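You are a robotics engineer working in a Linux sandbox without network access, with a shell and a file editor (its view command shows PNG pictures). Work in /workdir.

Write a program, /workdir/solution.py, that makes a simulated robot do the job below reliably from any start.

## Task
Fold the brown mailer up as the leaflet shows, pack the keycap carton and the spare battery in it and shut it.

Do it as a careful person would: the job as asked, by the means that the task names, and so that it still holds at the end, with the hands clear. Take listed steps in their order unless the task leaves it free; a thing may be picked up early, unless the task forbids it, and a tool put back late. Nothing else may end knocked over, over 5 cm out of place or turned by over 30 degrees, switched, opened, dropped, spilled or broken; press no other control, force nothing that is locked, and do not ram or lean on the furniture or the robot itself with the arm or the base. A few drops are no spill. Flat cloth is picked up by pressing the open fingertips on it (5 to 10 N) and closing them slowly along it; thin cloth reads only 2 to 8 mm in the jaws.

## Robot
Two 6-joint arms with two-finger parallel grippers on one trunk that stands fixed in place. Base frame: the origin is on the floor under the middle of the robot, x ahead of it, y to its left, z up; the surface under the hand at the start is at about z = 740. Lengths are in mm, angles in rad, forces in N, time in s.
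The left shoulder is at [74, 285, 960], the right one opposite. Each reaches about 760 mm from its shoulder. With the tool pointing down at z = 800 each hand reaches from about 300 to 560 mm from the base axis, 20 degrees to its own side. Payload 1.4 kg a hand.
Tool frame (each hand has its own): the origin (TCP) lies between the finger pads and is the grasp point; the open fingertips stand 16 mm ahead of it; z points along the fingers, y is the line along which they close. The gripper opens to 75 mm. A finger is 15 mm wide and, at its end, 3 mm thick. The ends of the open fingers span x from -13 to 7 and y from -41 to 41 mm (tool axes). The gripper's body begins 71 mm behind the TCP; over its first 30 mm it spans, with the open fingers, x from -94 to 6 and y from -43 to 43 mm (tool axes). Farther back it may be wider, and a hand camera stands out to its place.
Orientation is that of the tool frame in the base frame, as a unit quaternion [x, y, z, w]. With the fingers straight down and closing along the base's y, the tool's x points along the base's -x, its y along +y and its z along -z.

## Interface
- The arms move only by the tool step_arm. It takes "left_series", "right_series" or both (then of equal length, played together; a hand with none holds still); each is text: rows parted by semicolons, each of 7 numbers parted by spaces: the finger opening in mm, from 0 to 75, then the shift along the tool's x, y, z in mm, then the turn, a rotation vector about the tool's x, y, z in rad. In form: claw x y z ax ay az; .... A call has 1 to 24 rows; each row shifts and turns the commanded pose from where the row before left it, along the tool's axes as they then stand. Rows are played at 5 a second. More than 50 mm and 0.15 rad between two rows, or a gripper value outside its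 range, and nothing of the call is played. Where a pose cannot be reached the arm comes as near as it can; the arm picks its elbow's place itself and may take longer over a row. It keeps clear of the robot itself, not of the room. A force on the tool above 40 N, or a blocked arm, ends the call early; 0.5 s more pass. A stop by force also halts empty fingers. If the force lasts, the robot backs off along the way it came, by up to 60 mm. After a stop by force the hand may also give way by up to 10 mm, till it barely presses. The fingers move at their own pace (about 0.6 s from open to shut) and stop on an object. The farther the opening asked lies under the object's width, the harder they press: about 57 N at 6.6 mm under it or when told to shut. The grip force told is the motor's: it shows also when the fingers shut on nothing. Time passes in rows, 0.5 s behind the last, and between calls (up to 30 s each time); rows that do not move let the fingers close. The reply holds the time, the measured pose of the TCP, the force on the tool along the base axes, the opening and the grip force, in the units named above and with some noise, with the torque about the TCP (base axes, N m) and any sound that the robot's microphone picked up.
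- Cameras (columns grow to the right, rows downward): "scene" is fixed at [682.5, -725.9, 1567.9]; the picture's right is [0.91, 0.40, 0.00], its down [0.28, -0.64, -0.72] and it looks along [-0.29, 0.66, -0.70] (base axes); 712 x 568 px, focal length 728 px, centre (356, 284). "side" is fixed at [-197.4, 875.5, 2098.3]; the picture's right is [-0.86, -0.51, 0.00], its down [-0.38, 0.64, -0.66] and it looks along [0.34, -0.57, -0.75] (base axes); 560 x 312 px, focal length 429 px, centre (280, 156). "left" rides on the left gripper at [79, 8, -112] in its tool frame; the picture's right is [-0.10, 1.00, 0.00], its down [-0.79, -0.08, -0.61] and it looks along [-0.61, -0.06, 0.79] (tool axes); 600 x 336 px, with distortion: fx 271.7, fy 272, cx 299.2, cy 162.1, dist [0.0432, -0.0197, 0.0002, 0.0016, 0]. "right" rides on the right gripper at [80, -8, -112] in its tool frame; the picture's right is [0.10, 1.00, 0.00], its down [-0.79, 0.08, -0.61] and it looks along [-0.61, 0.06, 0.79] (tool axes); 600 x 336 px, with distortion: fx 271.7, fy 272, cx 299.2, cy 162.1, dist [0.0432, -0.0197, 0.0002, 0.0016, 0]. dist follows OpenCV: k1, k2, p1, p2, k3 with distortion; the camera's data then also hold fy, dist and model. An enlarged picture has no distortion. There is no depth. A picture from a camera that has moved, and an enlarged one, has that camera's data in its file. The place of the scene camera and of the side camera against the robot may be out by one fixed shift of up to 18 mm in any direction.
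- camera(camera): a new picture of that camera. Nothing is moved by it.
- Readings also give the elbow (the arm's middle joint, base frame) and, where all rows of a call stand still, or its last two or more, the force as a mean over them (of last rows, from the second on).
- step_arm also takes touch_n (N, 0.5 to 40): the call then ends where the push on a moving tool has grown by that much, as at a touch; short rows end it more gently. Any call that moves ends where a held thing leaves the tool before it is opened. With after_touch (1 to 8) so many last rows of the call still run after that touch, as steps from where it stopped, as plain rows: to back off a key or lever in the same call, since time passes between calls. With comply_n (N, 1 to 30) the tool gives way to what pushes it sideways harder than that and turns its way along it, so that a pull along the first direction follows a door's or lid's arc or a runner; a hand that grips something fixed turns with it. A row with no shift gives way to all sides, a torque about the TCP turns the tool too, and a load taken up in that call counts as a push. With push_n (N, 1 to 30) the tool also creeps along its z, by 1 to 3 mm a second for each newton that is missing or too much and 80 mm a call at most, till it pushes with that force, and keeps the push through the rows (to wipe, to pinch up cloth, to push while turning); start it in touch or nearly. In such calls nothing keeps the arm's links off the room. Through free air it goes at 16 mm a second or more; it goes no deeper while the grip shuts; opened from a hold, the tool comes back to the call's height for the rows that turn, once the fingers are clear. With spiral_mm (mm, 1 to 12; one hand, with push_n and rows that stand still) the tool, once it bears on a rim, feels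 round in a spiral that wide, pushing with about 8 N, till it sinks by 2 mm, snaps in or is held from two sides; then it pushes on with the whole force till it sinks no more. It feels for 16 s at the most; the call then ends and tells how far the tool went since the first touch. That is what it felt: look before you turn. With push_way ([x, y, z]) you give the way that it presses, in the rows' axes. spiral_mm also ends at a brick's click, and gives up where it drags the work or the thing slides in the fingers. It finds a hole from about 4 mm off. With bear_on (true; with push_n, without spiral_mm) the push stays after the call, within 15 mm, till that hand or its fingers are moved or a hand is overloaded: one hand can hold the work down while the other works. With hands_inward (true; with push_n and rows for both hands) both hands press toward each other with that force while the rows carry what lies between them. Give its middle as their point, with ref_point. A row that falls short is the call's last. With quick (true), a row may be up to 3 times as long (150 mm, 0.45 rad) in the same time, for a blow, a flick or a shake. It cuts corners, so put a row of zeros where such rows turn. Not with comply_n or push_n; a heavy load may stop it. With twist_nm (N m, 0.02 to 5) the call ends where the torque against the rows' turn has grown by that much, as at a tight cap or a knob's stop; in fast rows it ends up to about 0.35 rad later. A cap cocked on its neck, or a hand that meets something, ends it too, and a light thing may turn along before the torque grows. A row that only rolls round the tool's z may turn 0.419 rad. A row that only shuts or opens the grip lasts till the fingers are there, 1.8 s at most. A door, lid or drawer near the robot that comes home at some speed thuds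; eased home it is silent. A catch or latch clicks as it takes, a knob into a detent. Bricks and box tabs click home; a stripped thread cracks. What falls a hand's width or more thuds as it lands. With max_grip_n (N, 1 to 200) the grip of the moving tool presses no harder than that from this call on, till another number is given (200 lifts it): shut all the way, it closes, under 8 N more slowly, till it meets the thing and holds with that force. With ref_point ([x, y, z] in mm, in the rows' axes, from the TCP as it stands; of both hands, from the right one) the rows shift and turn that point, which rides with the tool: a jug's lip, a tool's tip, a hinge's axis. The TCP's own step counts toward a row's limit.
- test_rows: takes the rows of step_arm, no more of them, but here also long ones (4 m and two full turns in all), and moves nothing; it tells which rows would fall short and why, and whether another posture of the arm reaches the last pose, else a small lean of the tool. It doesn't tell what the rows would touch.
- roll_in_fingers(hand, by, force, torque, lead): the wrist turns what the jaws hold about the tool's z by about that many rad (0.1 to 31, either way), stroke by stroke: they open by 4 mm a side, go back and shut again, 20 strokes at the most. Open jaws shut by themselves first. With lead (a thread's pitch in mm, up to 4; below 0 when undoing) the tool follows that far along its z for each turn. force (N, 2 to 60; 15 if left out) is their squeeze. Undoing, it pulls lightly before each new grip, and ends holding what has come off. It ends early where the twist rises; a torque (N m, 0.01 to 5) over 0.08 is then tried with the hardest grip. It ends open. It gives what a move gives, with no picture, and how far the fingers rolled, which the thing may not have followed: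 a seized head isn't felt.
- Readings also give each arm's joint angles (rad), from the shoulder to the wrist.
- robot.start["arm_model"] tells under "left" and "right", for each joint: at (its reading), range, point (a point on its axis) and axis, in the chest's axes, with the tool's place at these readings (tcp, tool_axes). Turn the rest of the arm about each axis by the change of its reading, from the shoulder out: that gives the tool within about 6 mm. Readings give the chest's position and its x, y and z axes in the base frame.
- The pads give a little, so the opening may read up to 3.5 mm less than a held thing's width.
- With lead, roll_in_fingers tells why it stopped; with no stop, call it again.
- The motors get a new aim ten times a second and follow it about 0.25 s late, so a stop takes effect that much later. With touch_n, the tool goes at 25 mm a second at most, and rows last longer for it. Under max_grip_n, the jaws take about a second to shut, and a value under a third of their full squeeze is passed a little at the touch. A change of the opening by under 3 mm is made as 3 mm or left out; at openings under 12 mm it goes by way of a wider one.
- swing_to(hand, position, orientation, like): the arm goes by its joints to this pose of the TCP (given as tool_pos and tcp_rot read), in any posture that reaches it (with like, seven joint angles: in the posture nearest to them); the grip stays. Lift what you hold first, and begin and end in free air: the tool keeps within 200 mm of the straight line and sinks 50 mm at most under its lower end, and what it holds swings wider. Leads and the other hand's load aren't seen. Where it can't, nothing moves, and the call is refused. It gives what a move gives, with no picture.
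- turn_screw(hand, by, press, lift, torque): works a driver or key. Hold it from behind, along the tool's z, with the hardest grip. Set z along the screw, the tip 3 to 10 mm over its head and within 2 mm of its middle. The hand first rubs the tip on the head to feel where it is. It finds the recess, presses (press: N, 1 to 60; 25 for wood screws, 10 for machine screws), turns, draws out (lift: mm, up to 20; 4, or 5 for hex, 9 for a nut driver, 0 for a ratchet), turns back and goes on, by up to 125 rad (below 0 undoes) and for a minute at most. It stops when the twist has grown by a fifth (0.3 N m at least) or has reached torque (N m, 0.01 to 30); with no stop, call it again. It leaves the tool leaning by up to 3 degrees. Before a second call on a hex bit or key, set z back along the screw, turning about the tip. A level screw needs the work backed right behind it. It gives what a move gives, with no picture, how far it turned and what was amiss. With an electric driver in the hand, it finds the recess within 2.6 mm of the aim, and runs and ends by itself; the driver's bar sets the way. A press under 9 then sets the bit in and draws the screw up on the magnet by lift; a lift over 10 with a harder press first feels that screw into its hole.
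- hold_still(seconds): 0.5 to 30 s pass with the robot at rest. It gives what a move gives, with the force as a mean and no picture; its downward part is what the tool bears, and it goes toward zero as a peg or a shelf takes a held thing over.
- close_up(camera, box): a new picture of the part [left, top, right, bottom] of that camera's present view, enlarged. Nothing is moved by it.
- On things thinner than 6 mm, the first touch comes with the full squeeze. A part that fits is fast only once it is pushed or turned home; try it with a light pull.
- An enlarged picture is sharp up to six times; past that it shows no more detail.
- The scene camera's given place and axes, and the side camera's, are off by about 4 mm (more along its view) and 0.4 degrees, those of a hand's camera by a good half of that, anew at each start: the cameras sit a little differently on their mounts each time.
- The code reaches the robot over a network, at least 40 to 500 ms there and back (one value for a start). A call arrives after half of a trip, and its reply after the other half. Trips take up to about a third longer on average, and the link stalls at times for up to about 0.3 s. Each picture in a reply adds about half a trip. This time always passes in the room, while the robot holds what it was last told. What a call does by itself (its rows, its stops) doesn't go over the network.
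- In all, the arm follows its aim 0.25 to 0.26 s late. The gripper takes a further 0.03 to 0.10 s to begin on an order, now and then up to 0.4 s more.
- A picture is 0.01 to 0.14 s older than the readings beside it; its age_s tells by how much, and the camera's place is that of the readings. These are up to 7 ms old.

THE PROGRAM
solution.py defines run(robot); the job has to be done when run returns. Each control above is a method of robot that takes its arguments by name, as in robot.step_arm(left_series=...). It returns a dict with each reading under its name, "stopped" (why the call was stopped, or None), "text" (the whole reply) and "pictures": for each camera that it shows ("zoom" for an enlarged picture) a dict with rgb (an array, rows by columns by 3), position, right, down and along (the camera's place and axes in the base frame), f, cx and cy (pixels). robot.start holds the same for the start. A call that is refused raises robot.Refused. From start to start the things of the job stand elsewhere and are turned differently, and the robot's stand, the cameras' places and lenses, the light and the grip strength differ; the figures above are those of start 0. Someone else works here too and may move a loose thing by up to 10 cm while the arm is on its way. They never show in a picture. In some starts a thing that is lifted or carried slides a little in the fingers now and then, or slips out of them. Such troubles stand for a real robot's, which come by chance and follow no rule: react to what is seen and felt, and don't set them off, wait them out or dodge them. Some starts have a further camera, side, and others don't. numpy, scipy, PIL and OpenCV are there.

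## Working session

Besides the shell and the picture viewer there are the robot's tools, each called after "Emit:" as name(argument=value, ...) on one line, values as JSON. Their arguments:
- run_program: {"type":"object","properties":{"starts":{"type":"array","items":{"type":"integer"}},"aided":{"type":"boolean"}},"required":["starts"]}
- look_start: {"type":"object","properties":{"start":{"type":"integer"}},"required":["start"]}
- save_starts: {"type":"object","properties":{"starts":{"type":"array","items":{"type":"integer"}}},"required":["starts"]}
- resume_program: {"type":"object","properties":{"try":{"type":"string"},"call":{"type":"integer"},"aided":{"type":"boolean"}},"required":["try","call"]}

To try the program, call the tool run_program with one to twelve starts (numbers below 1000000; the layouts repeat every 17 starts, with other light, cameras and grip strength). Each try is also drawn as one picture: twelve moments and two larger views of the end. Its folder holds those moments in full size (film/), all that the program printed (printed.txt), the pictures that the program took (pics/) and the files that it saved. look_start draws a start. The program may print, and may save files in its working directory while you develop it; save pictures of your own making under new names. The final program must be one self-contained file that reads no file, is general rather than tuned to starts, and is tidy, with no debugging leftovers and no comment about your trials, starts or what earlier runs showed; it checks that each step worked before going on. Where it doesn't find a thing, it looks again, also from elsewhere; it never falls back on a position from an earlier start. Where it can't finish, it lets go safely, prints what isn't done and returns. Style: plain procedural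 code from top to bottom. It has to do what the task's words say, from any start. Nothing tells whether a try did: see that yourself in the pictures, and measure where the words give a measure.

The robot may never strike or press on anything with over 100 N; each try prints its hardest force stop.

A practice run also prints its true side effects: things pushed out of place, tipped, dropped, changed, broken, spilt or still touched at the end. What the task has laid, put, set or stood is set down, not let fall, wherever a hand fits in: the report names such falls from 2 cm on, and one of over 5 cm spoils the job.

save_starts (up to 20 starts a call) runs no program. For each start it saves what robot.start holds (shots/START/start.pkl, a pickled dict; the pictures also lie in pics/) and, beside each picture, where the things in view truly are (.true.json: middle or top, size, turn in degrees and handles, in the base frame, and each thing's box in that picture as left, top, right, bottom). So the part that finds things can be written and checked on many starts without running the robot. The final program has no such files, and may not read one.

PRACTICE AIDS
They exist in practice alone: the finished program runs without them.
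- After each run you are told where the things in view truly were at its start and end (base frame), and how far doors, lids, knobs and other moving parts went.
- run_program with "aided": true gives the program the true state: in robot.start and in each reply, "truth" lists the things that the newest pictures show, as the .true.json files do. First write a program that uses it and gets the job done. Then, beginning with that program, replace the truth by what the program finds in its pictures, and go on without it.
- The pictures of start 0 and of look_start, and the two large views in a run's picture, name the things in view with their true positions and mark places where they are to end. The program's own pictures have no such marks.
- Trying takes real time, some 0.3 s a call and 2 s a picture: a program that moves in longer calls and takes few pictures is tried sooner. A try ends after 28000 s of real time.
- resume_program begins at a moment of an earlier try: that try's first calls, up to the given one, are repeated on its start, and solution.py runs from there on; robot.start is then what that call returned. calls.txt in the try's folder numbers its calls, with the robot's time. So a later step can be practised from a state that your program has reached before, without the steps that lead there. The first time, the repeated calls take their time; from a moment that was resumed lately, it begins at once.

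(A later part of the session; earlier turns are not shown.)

View /workdir/pics/v.png

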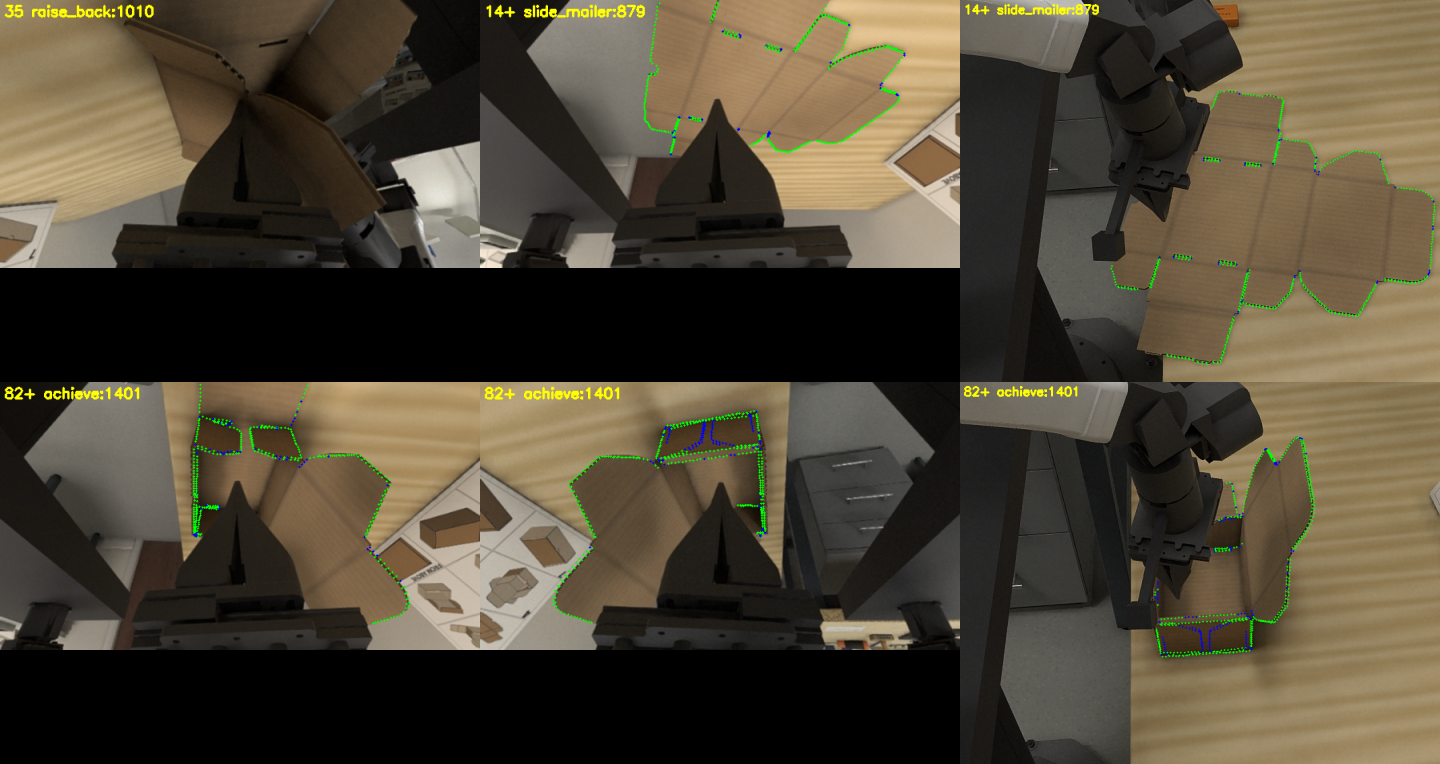

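```bash
cd /workdir; wc -l src/*.py dev/z_debug.py; cat src/a_base.py
```

```text
  326 src/a_base.py
   72 src/b_model.py
  246 src/c_see.py
  143 src/d_look.py
   94 src/e_table.py
  248 src/f_fold.py
  113 src/g_pack.py
   96 src/h_shut.py
  103 src/i_run.py
  105 dev/z_debug.py
 1546 total
"""Fold the brown mailer, pack the keycap carton and the spare battery in it and shut it.

Lengths are in mm, forces in N and angles in degrees, except joint angles (rad). The mailer's frame has its origin
under the middle of its floor, X along the floor's long side and Y toward the lid. Work is described for the right
end of the mailer and mirrored for the left end: the "work" hand is the one at that end, the other one is "hold".
"""
import cv2
import numpy as np
from scipy.spatial.transform import Rotation

HANDS = ("left", "right")
TABLE = 740.0
EX, EY, UP = np.eye(3)
ZERO = np.zeros(3)
TIP = np.array([0.0, 0.0, 16.0])
JOINTS = [0, 1, 3, 4, 5, 6]
STIFFNESS = np.array([80.0, 80.0, 80.0, 10.0, 10.0, 10.0])
FRICTION_LAG = np.radians([0.3, 0.67, 0.6, 0.4, 0.43, 0.36])
GEAR_PLAY = np.radians([0.15, 0.1, 0.1, 0.4, 0.2, 0.07])
GEAR_FLEX = np.radians([0.05, 0.05, 0.12, 0.3, 0.4, 0.3])
AS_DRAWN = np.zeros(6)

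S = {}


class Trouble(Exception):
    """A step did not go as planned."""


# ---------------------------------------------------------------- geometry

def unit(v):
    return np.asarray(v, float) / np.linalg.norm(v)


def cos_sin(angle):
    return np.cos(np.radians(angle)), np.sin(np.radians(angle))


def heading(angle):
    return np.array([*cos_sin(angle), 0.0])


def wrap(angle, period=360):
    return (angle + period / 2) % period - period / 2


def cross(a, b):
    a, b = np.asarray(a, float), np.asarray(b, float)
    return a[..., [1, 2, 0]] * b[..., [2, 0, 1]] - a[..., [2, 0, 1]] * b[..., [1, 2, 0]]


def rot(vector):
    return cv2.Rodrigues(np.asarray(vector, float))[0]


def turn(axis, angle):
    return rot(unit(axis) * np.radians(angle))


def rotvec(R):
    return Rotation.from_matrix(R).as_rotvec()


def frame(z, x):
    z = unit(z)
    x = unit(x - z * np.dot(x, z))
    return np.column_stack([x, cross(z, x), z])


def tilt(R, toward, angle):
    return turn(cross(UP, toward), angle) @ R


def ori(roll, lean_x=0, lean_y=0):
    """The tool pointing down with its camera toward the heading roll, then its wrist leant toward +X and +Y."""
    R = frame(-UP, heading(roll))
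    lean = np.tan(np.radians([lean_x, lean_y, 0]))
    return tilt(R, lean, np.degrees(np.arctan(np.linalg.norm(lean)))) if lean.any() else R


def fingertip(R, toward, off):
    """In tool axes, the point beside the tip's middle on the side that faces toward."""
    return TIP + [0, np.sign(R[:, 1] @ toward) * off, 0]


# ---------------------------------------------------------------- arms

def load_arm(start, h):
    model, chest = start["arm_model"][h], np.array(start["chest position"])
    u, _, v = np.linalg.svd(np.array(model["tool_axes"]).T)
    limits = np.array(model["range"])[JOINTS]
    limits[2, 0] += 0.15
    return dict(at=np.array(model["at"])[JOINTS], limits=limits, points=np.array(model["point"])[JOINTS] + chest,
                axes=[unit(model["axis"][j]) for j in JOINTS], p=np.array(model["tcp"]) + chest, R=u @ v)


def chain(h, q, foot=None):
    """The tool's pose, and a point on and the direction of each joint's axis; foot shifts and turns the whole arm."""
    arm, foot = S["arm"][h], S["x"][SLOT[h]:SLOT[h] + 6] if foot is None else foot
    R, points, axes = rot(np.radians(foot[3:])), [], []
    t = foot[:3] + arm["points"][0] - R @ arm["points"][0]
    for point, axis, angle in zip(arm["points"], arm["axes"], q - arm["at"]):
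        points.append(R @ point + t)
        axes.append(R @ axis)
        Q = rot(axis * angle)
        R, t = R @ Q, t + R @ (point - Q @ point)
    return R @ arm["p"] + t, R @ arm["R"], np.array(points), np.array(axes)


def fk(h, q, foot=None):
    return chain(h, q, foot)[:2]


def ik(h, p, R, q, rounds=40, foot=None):
    limits = S["arm"][h]["limits"]
    for _ in range(rounds):
        now_p, now_R, points, axes = chain(h, q, foot)
        miss = np.r_[p - now_p, 200 * rotvec(R @ now_R.T)]
        if np.linalg.norm(miss) < 0.02:
            break
        J = np.vstack([cross(axes, now_p - points).T, 200 * axes.T])
        step = np.linalg.solve(J.T @ J + 20 * np.eye(6), J.T @ miss)
        q = np.clip(q + step * min(1, 0.5 / max(np.abs(step).max(), 1e-9)), limits[:, 0], limits[:, 1])
    return q, np.linalg.norm(miss)


def levers(h, q, at):
    """Joint torque (N m) for each newton at the tool point at."""
    p, R, points, axes = chain(h, q)
    return cross(axes, (p + R @ at - points) / 1000)


def call(control, **arguments):
    reply = getattr(S["robot"], control)(**arguments)
    S["read"].update(reply)
    S["clicks"] += str(reply.get("heard") or "").count("click")
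    return reply


def read_pose(h):
    return np.array(S["read"][h + "_tool_pos"]), Rotation.from_quat(S["read"][h + "_tcp_rot"]).as_matrix()


def read_joints(h):
    return ik(h, *read_pose(h), np.array(S["read"][h + "_joint angles"])[JOINTS], foot=AS_DRAWN)[0]


def offsets(h):
    return np.radians(S["x"][SLOT[h] + 6:SLOT[h] + 12])


def sag(h, q):
    """How far the links give way behind their motors, under their weight and the hand's push."""
    _, R, points, axes = chain(h, q)
    middles = [(points[1] + points[2]) / 2, (points[2] + points[3]) / 2, points[3], points[4], points[5] + 30 * R[:, 2]]
    torque = -levers(h, q, TIP) @ S["push"][h]
    for last, (middle, newtons) in enumerate(zip(middles, (12, 10, 4, 4, 7)), 2):
        torque[:last] -= (cross(axes, middle - points) @ UP)[:last] * newtons / 1000
    return GEAR_FLEX * torque + GEAR_PLAY * np.tanh(torque / 0.06 - S["slide"][h] * [3, 0, 0, 0, 0, 3])


def true_joints(h):
    q = read_joints(h)
    return q + offsets(h) + sag(h, q)


def gap(role):
    return S["read"][hand(role) + "_grip_width"]


def resync(h):
    S["slide"][h], S["push"][h] = np.zeros(6), ZERO
    S["q"][h] = S["aim"][h] = true_joints(h)
    S["sent"][h], S["command"][h] = read_joints(h), read_pose(h)


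def hand(role):
    return role if role in HANDS else HANDS[(S["side"] > 0) == (role == "work")]


def work_axes():
    return S["frame"][1] * [S["side"], 1, 1]


def use_frame(pose):
    S["frame"] = np.array([pose[0], pose[1], TABLE]), turn(UP, pose[2])


def spot(p, R, grip=None, at=TIP, push=ZERO, **pace):
    """A waypoint in the base frame: the tool point at is at p and pushes on what it touches with the force push."""
    return dict(p=np.array(p, float), R=R, grip=grip, at=np.array(at, float), push=np.array(push, float), **pace)


def way(p, R, grip=None, at=TIP, push=ZERO, **pace):
    """The same in the mailer's frame, mirrored while the left end is worked on."""
    B, mirror = work_axes(), np.array([1, S["side"], 1])
    return spot(S["frame"][0] + B @ p, B @ R * mirror, grip, at * mirror, B @ push, **pace)


def where(role, at=TIP):
    h = hand(role)
    p, R = fk(h, true_joints(h))
    return work_axes().T @ (p + R @ at - S["frame"][0])


def pushing(role):
    """The force that the fingertips put on what they touch, from how far the soft joints give way."""
    h = hand(role)
    q = read_joints(h)
    give = (S["sent"][h] - FRICTION_LAG * S["slide"][h] - q) / FRICTION_LAG
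    J = levers(h, q, TIP) / (STIFFNESS * FRICTION_LAG)[:, None]
    return work_axes().T @ np.linalg.lstsq(J, give, rcond=None)[0]


def straight(h, ways, mm):
    """Joint angles, push and grip for each row of straight lines through the waypoints."""
    track, q, push, grip = [], S["q"][h], S["push"][h], S["grip"][h]
    for w in ways:
        new_grip = grip if w["grip"] is None else w["grip"]
        at = w["at"] + EY * np.sign(w["at"][1]) * (grip - new_grip) / 2 * w.get("on_pad", False)
        p, R = fk(h, q)
        p, swing = p + R @ at, rotvec(w["R"] @ R.T)
        rows = w.get("rows") or int(np.ceil(max(
            np.linalg.norm(w["p"] - p) / w.get("mm", mm) - 0.05, np.linalg.norm(swing) / 0.11,
            np.linalg.norm(w["push"] - push) / 4, abs(new_grip - grip) / 25, 1)))
        for t in np.arange(1, rows + 1) / rows:
            row_R, row_at = rot(swing * t) @ R, at + (w["at"] - at) * t
            q, miss = ik(h, p + (w["p"] - p) * t - row_R @ row_at, row_R, q)
            if miss > 6:
                raise Trouble("the %s arm cannot reach" % h)
            row_push = push + (w["push"] - push) * t
            track.append((q, levers(h, q, row_at) @ row_push / STIFFNESS, grip + (new_grip - grip) * t, row_push))
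        push, grip = w["push"], new_grip
    return track


def send(poses, **options):
    """Plays rows of (position, axes, grip); tells why they stopped, if they did."""
    for first in range(0, len(next(iter(poses.values()))), 24):
        series = {}
        for h, rows in poses.items():
            text = []
            for p, R, grip in rows[first:first + 24]:
                old_p, old_R = S["command"][h]
                text.append("%.1f %.3f %.3f %.3f %.5f %.5f %.5f" % (grip, *old_R.T @ (p - old_p), *rotvec(old_R.T @ R)))
                S["command"][h], S["grip"][h] = (p, R), grip
            series[h + "_series"] = ";".join(text)
        reply = call("step_arm", **series, **options)
        if reply["stopped"] or "out of reach" in reply["text"]:
            return reply["stopped"] or "out of reach"
    return None


def play(tracks, **options):
    """Commands the joints beyond their goals by what friction and the wanted push will take away."""
    count, poses = max(map(len, tracks.values())), {h: [] for h in tracks}
    idle = {h: [(S["q"][h], S["aim"][h] - S["q"][h], S["grip"][h], S["push"][h])] for h in HANDS}
    rows = [{h: track[min(k, len(track) - 1)] for h, track in {**idle, **tracks}.items()} for k in range(count)]
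    for row in rows:
        legs = {}
        for h in tracks:
            (q, give, grip, push), limits = row[h], S["arm"][h]["limits"]
            S["slide"][h] = np.clip(S["slide"][h] + (q + give - S["aim"][h]) / 0.002, -1, 1)
            S["q"][h], S["aim"][h], S["push"][h] = q, q + give, push
            motors = q + give + FRICTION_LAG * S["slide"][h] - offsets(h) - sag(h, q)
            S["sent"][h] = np.clip(motors, limits[:, 0] + 0.01, limits[:, 1] - 0.01)
            (p0, R0), (p1, R1) = (poses[h][-1] if poses[h] else S["command"][h])[:2], fk(h, S["sent"][h], AS_DRAWN)
            legs[h] = p0, R0, p1 - p0, rotvec(R1 @ R0.T), grip
        parts = int(np.ceil(max(max(np.linalg.norm(leg[2]) / 48, np.linalg.norm(leg[3]) / 0.145, 1) for leg in legs.values())))
        for h, (p0, R0, shift, swing, grip) in legs.items():
            poses[h] += [(p0 + shift * t, rot(swing * t) @ R0, grip) for t in np.arange(1, parts + 1) / parts]
    stop = send(poses, **options)
    if stop:
        for h in HANDS:
            resync(h)
        count = np.argmin([sum(np.linalg.norm(row[h][0] - S["q"][h]) for h in HANDS) for row in rows])
    S["trail"] += rows[:count]
    if stop and "held thing" in stop and not S["carrying"]:
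        play({h: [row[h] for row in rows[count:]] for h in HANDS}, **options)
    elif stop:
        raise Trouble(stop)


def back_out():
    """Both hands go back along the way they came since their last rest, without pushing."""
    rows = [{h: (S["q"][h], None, S["grip"][h]) for h in HANDS}]
    for row in S["trail"][::-1]:
        if any(abs(row[h][0] - rows[-1][h][0]).max() > 0.02 or abs(row[h][2] - rows[-1][h][2]) > 5 for h in HANDS):
            rows.append(row)
    play({h: [(row[h][0], np.zeros(6), row[h][2], ZERO) for row in rows] for h in HANDS}, max_grip_n=200)


def move(mm=30, options={}, **ways):
    """Straight lines through the waypoints given for each hand."""
    play({hand(role): straight(hand(role), path, mm) for role, path in ways.items()}, **options)


def posture(h, w):
    """Joint angles for a waypoint, with the elbow up, and by how much they miss it."""
    arm = S["arm"][h]
    out = w["p"] - arm["points"][0]
    guess = np.array([np.arctan2(out[1], out[0]) * arm["axes"][0][2], 0.8, 1.5, 0.7, 1.57, 0])
    return ik(h, w["p"] - w["R"] @ w["at"], w["R"], guess, 100)


def swing(**goals):
    """To one waypoint for each hand, turning the joints evenly."""
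    tracks = {}
    for role, w in goals.items():
        h = hand(role)
        q, miss = posture(h, w)
        if miss > 6:
            raise Trouble("the %s arm cannot reach" % h)
        along = np.linspace(S["q"][h], q, 9)
        poses = [fk(h, a) for a in along]
        length = max(max(np.linalg.norm(a[0] - b[0]) / 40, np.linalg.norm(rotvec(a[1].T @ b[1])) / 0.125) for a, b in zip(poses, poses[1:]))
        grip = S["grip"][h] if w["grip"] is None else w["grip"]
        tracks[h] = [(a, np.zeros(6), grip, ZERO) for a in np.linspace(S["q"][h], q, int(8 * length) + 2)[1:]]
    play(tracks)


def wait(seconds):
    call("hold_still", seconds=seconds)
```

```bash
cd /workdir; cat src/b_model.py src/c_see.py
```

```text
# ---------------------------------------------------------------- the mailer's shape

def panel_outlines():
    """For each panel of the flat blank: its parent, a point on its crease, the way out from it and its outline."""
    def both_sides(half):
        return half + [(-x, y) for x, y in half[::-1]]

    panels = {
        "floor": (None, None, None, both_sides([(86, -54), (88.3, -54), (88.3, 54), (86, 54)])),
        "front": ("floor", (0, -54), (0, -1), both_sides([(0.1, -103.6), (5.5, -105), (9.3, -109), (10.8, -114.7), (85, -114.7), (85, -54)])),
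        "back": ("floor", (0, 54), (0, 1), both_sides([(85, 54), (85, 115)])),
        "lid": ("back", (0, 115), (0, 1), both_sides([(76.7, 115), (76.7, 220)])),
        "tuck": ("lid", (0, 220), (0, 1), both_sides([(73, 220), (73, 252), (71.3, 261), (66.5, 268.5), (59, 273.5), (50, 275.3)]))}
    ear = [(85, 57), (131.8, 57), (135, 60.4), (135, 97), (109.8, 111.4), (85, 112.9)]
    wing = [(76.7, 118), (86, 119.5), (94, 123.5), (102, 130), (129, 162.3), (129, 195.2), (76.7, 213.8)]
    inner = [(156.1, -51.4), (215.3, -48.4), (215.3, -38), (218, -36), (218, -21), (215.3, -19)]
    for sign, end in ((1, "right "), (-1, "left ")):
        for name, parent, outline in (
                ("front ear", "front", [(x, -y) for x, y in ear[::-1]]), ("back ear", "back", ear), ("wing", "lid", wing),
                ("outer", "floor", [(88.3, -55.4), (149.3, -55.4), (149.3, 55.4), (88.3, 55.4)]),
                ("top", end + "outer", [(149.3, -51.6), (156.1, -51.6), (156.1, 51.6), (149.3, 51.6)]),
                ("inner", end + "top", inner + [(x, -y) for x, y in inner[::-1]])):
            panels[end + name] = parent, (sign * outline[0][0], 0), (sign, 0), [(sign * x, y) for x, y in outline][::sign]
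    return panels


PANELS = panel_outlines()
NAMES = list(PANELS)
SLOTS = [[(sx * x, sy * y) for x, y in ((79.6, 17.2), (84.3, 17.2), (84.3, 39.8), (79.6, 39.8))][::-sx * sy] for sx in (-1, 1) for sy in (-1, 1)]


def border_points(ring, step=4):
    """Points along an outline, with the outward direction at each."""
    ring, points = np.array(ring, float), []
    for a, b in zip(ring, np.roll(ring, -1, 0)):
        count = int(np.linalg.norm(b - a) / step)
        points += [[*(a + (b - a) * (i + 0.5) / count), *unit(b - a)[::-1] * [1, -1]] for i in range(count)]
    return np.array(points)


def rim_table():
    """Rows of panel number, x, y, outward x, y and whether it is the panel's own crease; and masks of the panels' faces."""
    rows, faces = [], np.zeros((len(NAMES), 420, 460), np.uint8)
    for i, (name, (parent, at, out, outline)) in enumerate(PANELS.items()):
        cv2.fillPoly(faces[i], [np.round((np.array(outline) + [230, 130]) * 8).astype(np.int32)], 1, shift=3)
        for point in np.vstack([border_points(ring) for ring in [outline] + (SLOTS if parent is None else [])]):
            if not any(abs((point[:2] - c[1]) @ c[2]) < 0.3 for c in PANELS.values() if c[0] == name):
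                rows.append([i, *point, parent is not None and abs((point[:2] - at) @ out) < 0.3])
    return np.array(rows), faces


def carried_by():
    """carried[i, j] is 1 where panel i turns with the crease of panel j."""
    carried = np.eye(len(NAMES))
    for i, name in enumerate(NAMES[1:], 1):
        carried[i] += carried[NAMES.index(PANELS[name][0])]
    return carried[:, 1:]


RIM, FACES = rim_table()
CARRIED = carried_by()


def folded(angles, R=np.eye(3), p=ZERO):
    """Each panel's turn and shift for these crease angles; the flat card's middle plane is at z = 1.5."""
    poses = {"floor": (R, p)}
    for name, (parent, at, out, _) in list(PANELS.items())[1:]:
        Q, crease, (R, p) = turn([out[1], -out[0], 0], angles.get(name, 0)), np.array([*at, 1.5]), poses[parent]
        poses[name] = R @ Q, R @ (crease - Q @ crease) + p
    return poses


# ---------------------------------------------------------------- seeing
# One vector S["x"] holds all that is estimated: for each arm six errors each of its foot, its joints' readings and
# its camera's mount; six of the scene camera's mount; the mailer's x, y and yaw; and the angles of its creases.

SLOT = {"left": 0, "right": 18, "scene": 36}
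BOX = 42
CREASE = {name: BOX + 3 + i for i, name in enumerate(NAMES[1:])}
SIZE = BOX + 3 + len(CREASE)
FIRST_GUESS = np.r_[np.tile(np.eye(18)[4] * -0.75, 2), np.zeros(SIZE - 36)]
FIRST_DOUBT = np.array(([2, 2, 2.5, 0.2, 0.3, 0.2, 0.6, 0.35, 0.35, 2, 2, 2] + [2] * 3 + [0.15] * 3) * 2 + [12] * 3 + [0.5] * 3)
BINS = 8


def make_view(picture, camera):
    """A picture's colours as logarithms, where it shows the dark hands, its edges, and the camera's mount."""
    logs = cv2.GaussianBlur(np.log(picture["rgb"].astype(np.float32) + 8), (0, 0), 0.7)
    colour = np.dstack([logs.mean(2), 6 * (logs[..., 0] - logs[..., 1]), 4 * (logs[..., 1] - logs[..., 2])])
    smooth = cv2.GaussianBlur(colour, (0, 0), 1.5)
    tint = smooth[..., 1] / 6 + smooth[..., 2] / 4
    dark = cv2.morphologyEx(((smooth[..., 0] < 4.45) & (tint < 0.36)).astype(np.uint8), cv2.MORPH_OPEN, np.ones((5, 5)))
    view = dict(camera=camera, rgb=picture["rgb"], colour=colour, tint=tint, dark=cv2.dilate(dark, np.ones((9, 9))) > 0,
                f=np.array([picture["f"], picture.get("fy", picture["f"])]), centre=np.array([picture["cx"], picture["cy"]]),
                lens=picture.get("dist", [0] * 5), p=np.array(picture["position"], float), doubt=0.02,
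                R=np.column_stack([picture[axis] for axis in ("right", "down", "along")]))
    if camera in HANDS:
        p, R = read_pose(camera)
        view.update(q=true_joints(camera) - offsets(camera), p=R.T @ (view["p"] - p), R=R.T @ view["R"],
                    doubt=0.08 + 0.04 * np.linalg.norm(S["push"][camera]))
    return aim_view(view, S["x"])


def twist(axis, point):
    return np.radians(np.hstack([cross(point, axis), axis]))


def aim_view(view, x, own=np.zeros(6)):
    """Puts the camera where the estimate has it; notes how it moves with each of its parameters."""
    k = SLOT[view["camera"]]
    mount, p, R, twists = x[k:k + 6] + own, ZERO, np.eye(3), []
    if view["camera"] in HANDS:
        p, R, points, axes = chain(view["camera"], view["q"] + np.radians(x[k + 6:k + 12] + own), x[k:k + 6])
        mount, twists = x[k + 12:k + 18], [np.eye(3, 6), twist(np.eye(3), points[0]), twist(axes, points)]
    view["eye"] = p + R @ (view["p"] + mount[:3])
    view["axes"] = R @ rot(np.radians(mount[3:])) @ view["R"]
    view["twists"] = np.vstack(twists + [R.T @ np.eye(3, 6), twist(R.T, view["eye"])])
    return view


def project(view, points, hands=True):
    """Pixel positions, and whether they lie in the picture and, unless hands is false, clear of the dark hands."""
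    d = (points - view["eye"]) @ view["axes"]
    ahead = d[..., 2] > 0.5 * np.linalg.norm(d, axis=-1)
    x, y = np.moveaxis(d[..., :2] / np.where(ahead, d[..., 2], 1e4)[..., None], -1, 0)
    k1, k2, p1, p2, k3 = view["lens"]
    r2 = x * x + y * y
    scale = 1 + r2 * (k1 + r2 * (k2 + r2 * k3)) + 2 * (p1 * y + p2 * x)
    uv = view["centre"] + view["f"] * np.stack([x * scale + p2 * r2, y * scale + p1 * r2], -1)
    inside = (uv > 3).all(-1) & (uv < np.array(view["dark"].shape[::-1]) - 3).all(-1)
    return uv, ahead & inside & ~(hands & view["dark"][pixel(view, uv)])


def pixel(view, uv):
    rows, columns = view["dark"].shape
    return np.clip(uv[..., 1], 0, rows - 1).astype(int), np.clip(uv[..., 0], 0, columns - 1).astype(int)


def sample(image, uv):
    flat = uv.reshape(-1, 2).astype(np.float32) - 0.5
    padded = np.vstack([flat, np.zeros((500 - len(flat) % 500, 2), np.float32)]).reshape(-1, 500, 2)
    values = cv2.remap(image, padded[..., 0], padded[..., 1], cv2.INTER_LINEAR, borderMode=cv2.BORDER_REPLICATE)
    return values.reshape(-1, *image.shape[2:])[:len(flat)].reshape(uv.shape[:-1] + image.shape[2:])


def panel_poses(x):
    poses = folded({name: x[i] for name, i in CREASE.items()}, turn(UP, x[BOX + 2]), np.array([x[BOX], x[BOX + 1], TABLE]))
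    return np.array([R for R, _ in poses.values()]), np.array([p for _, p in poses.values()])


def visible_edges(x, eye):
    """The cut edges and bent creases that can be seen from eye: their panels, points and directions."""
    Q, t = panel_poses(x)
    panel, crease = RIM[:, 0].astype(int), RIM[:, 5] > 0
    local_eye = np.einsum("pji,pj->pi", Q, eye - t) - 1.5 * UP
    flat, out = np.c_[RIM[:, 1:3], 0 * panel], np.c_[RIM[:, 3:5], 0 * panel]
    sight = local_eye[panel] - flat
    near, facing = np.sign(sight[:, 2:]) * UP, (sight * out).sum(1)
    bend = np.radians(x[BOX + 2 + panel]) * crease
    outside = (sight[:, 2] < 0) | (facing * np.sin(bend) > sight[:, 2] * np.cos(bend))
    corner = out * np.sin(bend / 2)[:, None] - UP * np.cos(bend / 2)[:, None]
    groups = [(~crease, near), (~crease & (facing > 0), -near), ((bend > 0.7) & outside, corner)]
    index = np.concatenate([np.flatnonzero(use) for use, _ in groups])
    panel, flat = panel[index], flat[index] + 1.5 * (UP + np.vstack([off[use] for use, off in groups]))
    points = np.einsum("nij,nj->ni", Q[panel], flat) + t[panel]
    rays = (points - eye) @ Q
    share = -local_eye[:, 2:] / np.where(abs(rays[..., 2]) < 1e-6, 1e-6, rays[..., 2])
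    hit = np.clip(local_eye[:, None, :2] + share[..., None] * rays[..., :2] + [230.5, 130.5], 0, [459, 419]).astype(int)
    before = (share > 0) & ((1 - share) * np.linalg.norm(points - eye, axis=1) > 4) & (abs(local_eye[:, 2:] + rays[..., 2]) > 1.6)
    seen = ~(before & (FACES[np.arange(len(Q))[:, None], hit[..., 1], hit[..., 0]] > 0)).any(0)
    return panel[seen], points[seen], np.einsum("nij,nj->ni", Q[panel], cross(UP, out[index]))[seen]


def in_picture(view, x):
    """The visible edge points that fall in the picture, with their pixels and their directions there."""
    panel, points, along = visible_edges(x, view["eye"])
    uv, ok = project(view, points)
    step = project(view, points[ok] + along[ok])[0] - uv[ok]
    return panel[ok], points[ok], uv[ok], step / (np.linalg.norm(step, axis=1)[:, None] + 1e-9)


def edge_offsets(view, uv, along, width):
    """How far across each of the model's edges the picture shows one, within about width pixels; and how surely."""
    offsets_tried = np.arange(-np.ceil(3 * width) - 1, np.ceil(3 * width) + 1.1, 0.5)
    probes = uv[:, None] + offsets_tried[:, None] * (along[:, ::-1] * [1, -1])[:, None]
    profile = sum(sample(view["colour"], probes + k * along[:, None]) for k in (-2, 0, 2)) / 3
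    strength = np.linalg.norm(profile[:, 4:] - profile[:, :-4], axis=2) * ~view["dark"][pixel(view, probes[:, 2:-2])]
    strength = np.minimum(strength, 0.5) ** 2
    weight = (strength / (strength.max(1, keepdims=True) + 0.01)) ** 1.5 * np.exp(-0.5 * (offsets_tried[2:-2] / width) ** 2)
    total = weight.sum(1)
    return weight @ offsets_tried[2:-2] / (total + 1e-9), total / (total + 0.3)


def edge_rows(view, x, width, seen_at=None):
    """The edges' misses in pixels, their weights, and how they change with the estimate."""
    panel, points, uv, along = in_picture(view, x)
    across = along[:, ::-1] * [1, -1]
    if seen_at is None:
        miss, weight = edge_offsets(view, uv, along, width)
        weight = weight / np.sqrt(1 + (2 * miss / width) ** 2)
    else:
        miss, weight = ((project(view, carry(points, x[BOX:BOX + 3], seen_at))[0] - uv) * across).sum(1), np.ones(len(uv))
    slope = np.stack([((project(view, points + 0.1 * e)[0] - uv) * across).sum(1) for e in np.eye(3)], 1) * 10
    wrench = np.hstack([slope, cross(points, slope)])
    Q, t = panel_poses(x)
    creases = [twist(Q[i] @ [out[1], -out[0], 0], Q[i] @ [*at, 1.5] + t[i]) for i, (_, at, out, _) in list(enumerate(PANELS.values()))[1:]]
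    J, k = np.zeros((len(uv), SIZE)), SLOT[view["camera"]]
    J[:, k:k + len(view["twists"])] = -wrench @ view["twists"].T
    J[:, BOX:BOX + 3] = np.c_[slope[:, :2], wrench @ twist(UP, t[0])]
    J[:, BOX + 3:] = wrench @ np.array(creases).T * CARRIED[panel]
    return J, miss, weight / max(width, 2) ** 2


def carry(points, old, new):
    """Points that ride along as the mailer goes from one pose to another."""
    return (points - [old[0], old[1], 0]) @ turn(UP, new[2] - old[2]).T + [new[0], new[1], 0]


def fit(views, doubt, widths=(3, 3, 2, 2, 1.5, 1.5, 1, 1, 1), learn=False):
    """Draws the estimate onto the pictures' edges; doubt is how far the mailer's pose and angles may be out."""
    count = SIZE + 6 * len(views)
    prior = np.diag(1 / np.r_[np.ones(BOX), doubt, np.repeat([view["doubt"] for view in views], 6)] ** 2)
    prior[:BOX, :BOX] = np.linalg.inv(S["doubt"])
    first = np.r_[S["x"], np.zeros(count - SIZE)]
    x = first.copy()
    for width in widths:
        H, pull = prior.copy(), prior @ (first - x)
        for i, view in enumerate(views):
            own, k = slice(SIZE + 6 * i, SIZE + 6 * i + 6), SLOT[view["camera"]] + 6 * (view["camera"] in HANDS)
            rows, miss, weight = edge_rows(aim_view(view, x, x[own]), x, width, view.get("seen at") if width > 4 else None)
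            J = np.hstack([rows, np.zeros((len(rows), count - SIZE))])
            J[:, own] = rows[:, k:k + 6]
            H += J.T @ (J * weight[:, None])
            pull += J.T @ (weight * miss)
        x += np.linalg.solve(H, pull)
    spread = np.linalg.inv(H)
    S["x"][BOX:] = x[BOX:SIZE]
    if learn:
        S["x"][:BOX], S["doubt"] = x[:BOX], spread[:BOX, :BOX]
    return np.sqrt(np.diag(spread))[BOX:SIZE]


def evidence(view, reach):
    """For each direction, from -1 to 1 at each pixel: does an edge run that way within reach pixels?"""
    if reach not in view:
        smooth = cv2.GaussianBlur(view["colour"], (0, 0), 0.8)
        dx, dy = cv2.Sobel(smooth, -1, 1, 0) / 8, cv2.Sobel(smooth, -1, 0, 1) / 8
        xx, xy, yy = [cv2.GaussianBlur((a * b).sum(2) * ~view["dark"], (0, 0), 1.2) for a, b in ((dx, dx), (dx, dy), (dy, dy))]
        maps = []
        for c, s in zip(*cos_sin(np.arange(BINS) * 360 / BINS)):
            lined_up = np.sqrt(np.maximum(float(c) * (yy - xx) - 2 * float(s) * xy - 0.6 * (xx + yy), 0) / 0.4)
            near = cv2.dilate(lined_up, cv2.getStructuringElement(cv2.MORPH_ELLIPSE, (2 * reach - 1,) * 2))
            maps.append(cv2.GaussianBlur(np.clip(np.log2(near / 0.025 + 1e-3), -1, 1), (0, 0), 0.5 * reach))
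        view[reach] = np.array(maps)
    return view[reach]


def direction_bin(along):
    return np.round(np.arctan2(along[..., 1], along[..., 0]) / np.pi * BINS).astype(int) % BINS


def agreement(views, x, reach=2):
    """For each panel, the edge evidence along it and the number of its points in view."""
    total, count = np.zeros(len(NAMES)), np.zeros(len(NAMES))
    for view in views:
        panel, _, uv, along = in_picture(view, x)
        total += np.bincount(panel, evidence(view, reach)[(direction_bin(along), *pixel(view, uv))], len(NAMES))
        count += np.bincount(panel, minlength=len(NAMES))
    return total, count


def top_view(view, image, grid):
    uv, ok = project(view, grid)
    return sample(image, uv), ok


def table_grid(height, cell):
    x, y = np.meshgrid(np.arange(0, 900, cell), np.arange(-750, 750, cell), indexing="ij")
    return np.dstack([x, y, np.full(x.shape, TABLE + height)])


def outline_scores(view, yaws, cell=4):
    """How well the flat blank's outline fits this picture, for each yaw and each place of its middle on the table."""
    colour, ok = top_view(view, cv2.GaussianBlur(view["colour"], (0, 0), 1), table_grid(2, cell))
    card = cv2.GaussianBlur(colour @ np.float32([-0.5, 1, -0.5]), (0, 0), 1)
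    slope = np.dstack([cv2.Sobel(card, -1, 0, 1), cv2.Sobel(card, -1, 1, 0)]) / 8
    slope *= (cv2.erode(ok.astype(np.uint8), np.ones((3, 3))) / (np.linalg.norm(slope, axis=2) + 0.03))[..., None]
    blank, scores = np.pad(FACES.max(0), ((160, 0), (60, 60))).astype(np.float32), []
    blank = cv2.resize(cv2.morphologyEx(blank, cv2.MORPH_CLOSE, np.ones((5, 5))), None, fx=1 / cell, fy=1 / cell, interpolation=cv2.INTER_AREA).T
    for yaw in yaws:
        turned = cv2.warpAffine(blank, cv2.getRotationMatrix2D((len(blank) // 2,) * 2, float(yaw), 1), blank.shape)
        edges = [cv2.Sobel(turned, -1, 0, 1) / 8, cv2.Sobel(turned, -1, 1, 0) / 8]
        scores.append(sum(cv2.filter2D(slope[..., i], -1, edges[i], borderType=cv2.BORDER_CONSTANT) for i in (0, 1)))
    return np.array(scores)


def best_pose(scores, yaws, cell=4):
    k, i, j = np.unravel_index(scores.argmax(), scores.shape)
    return np.array([i * cell, j * cell - 750, yaws[k]], float)


def find_blank(views):
    """Searches the whole table for the flat blank, and notes where each picture alone would put it."""
    yaws = np.arange(-180, 180, 4)
    total = sum(np.array([cv2.dilate(layer, np.ones((9, 9))) for layer in outline_scores(view, yaws)]) for view in views)
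    S["x"][BOX:BOX + 3] = best_pose(total, yaws)
    return total.max() / total[abs(wrap(yaws - S["x"][BOX + 2])) > 20].max()


def fit_blank(views):
    """Fits the flat blank's pose, and with it what is wrong in the joints' readings and the cameras' mounts."""
    pose, yaws = S["x"][BOX:BOX + 3], S["x"][BOX + 2] + np.arange(-10, 11, 2)
    nearby = np.linalg.norm(table_grid(0, 4)[..., :2] - pose[:2], axis=2) < 60
    for view in views:
        view["seen at"] = best_pose(outline_scores(aim_view(view, S["x"]), yaws) * nearby, yaws)
    fit(views, np.r_[50, 50, 10, np.full(len(CREASE), 0.1)], (5, 4, 4, 4, 3, 3, 3, 2, 2, 1.5, 1.5, 1, 1, 1), learn=True)
```

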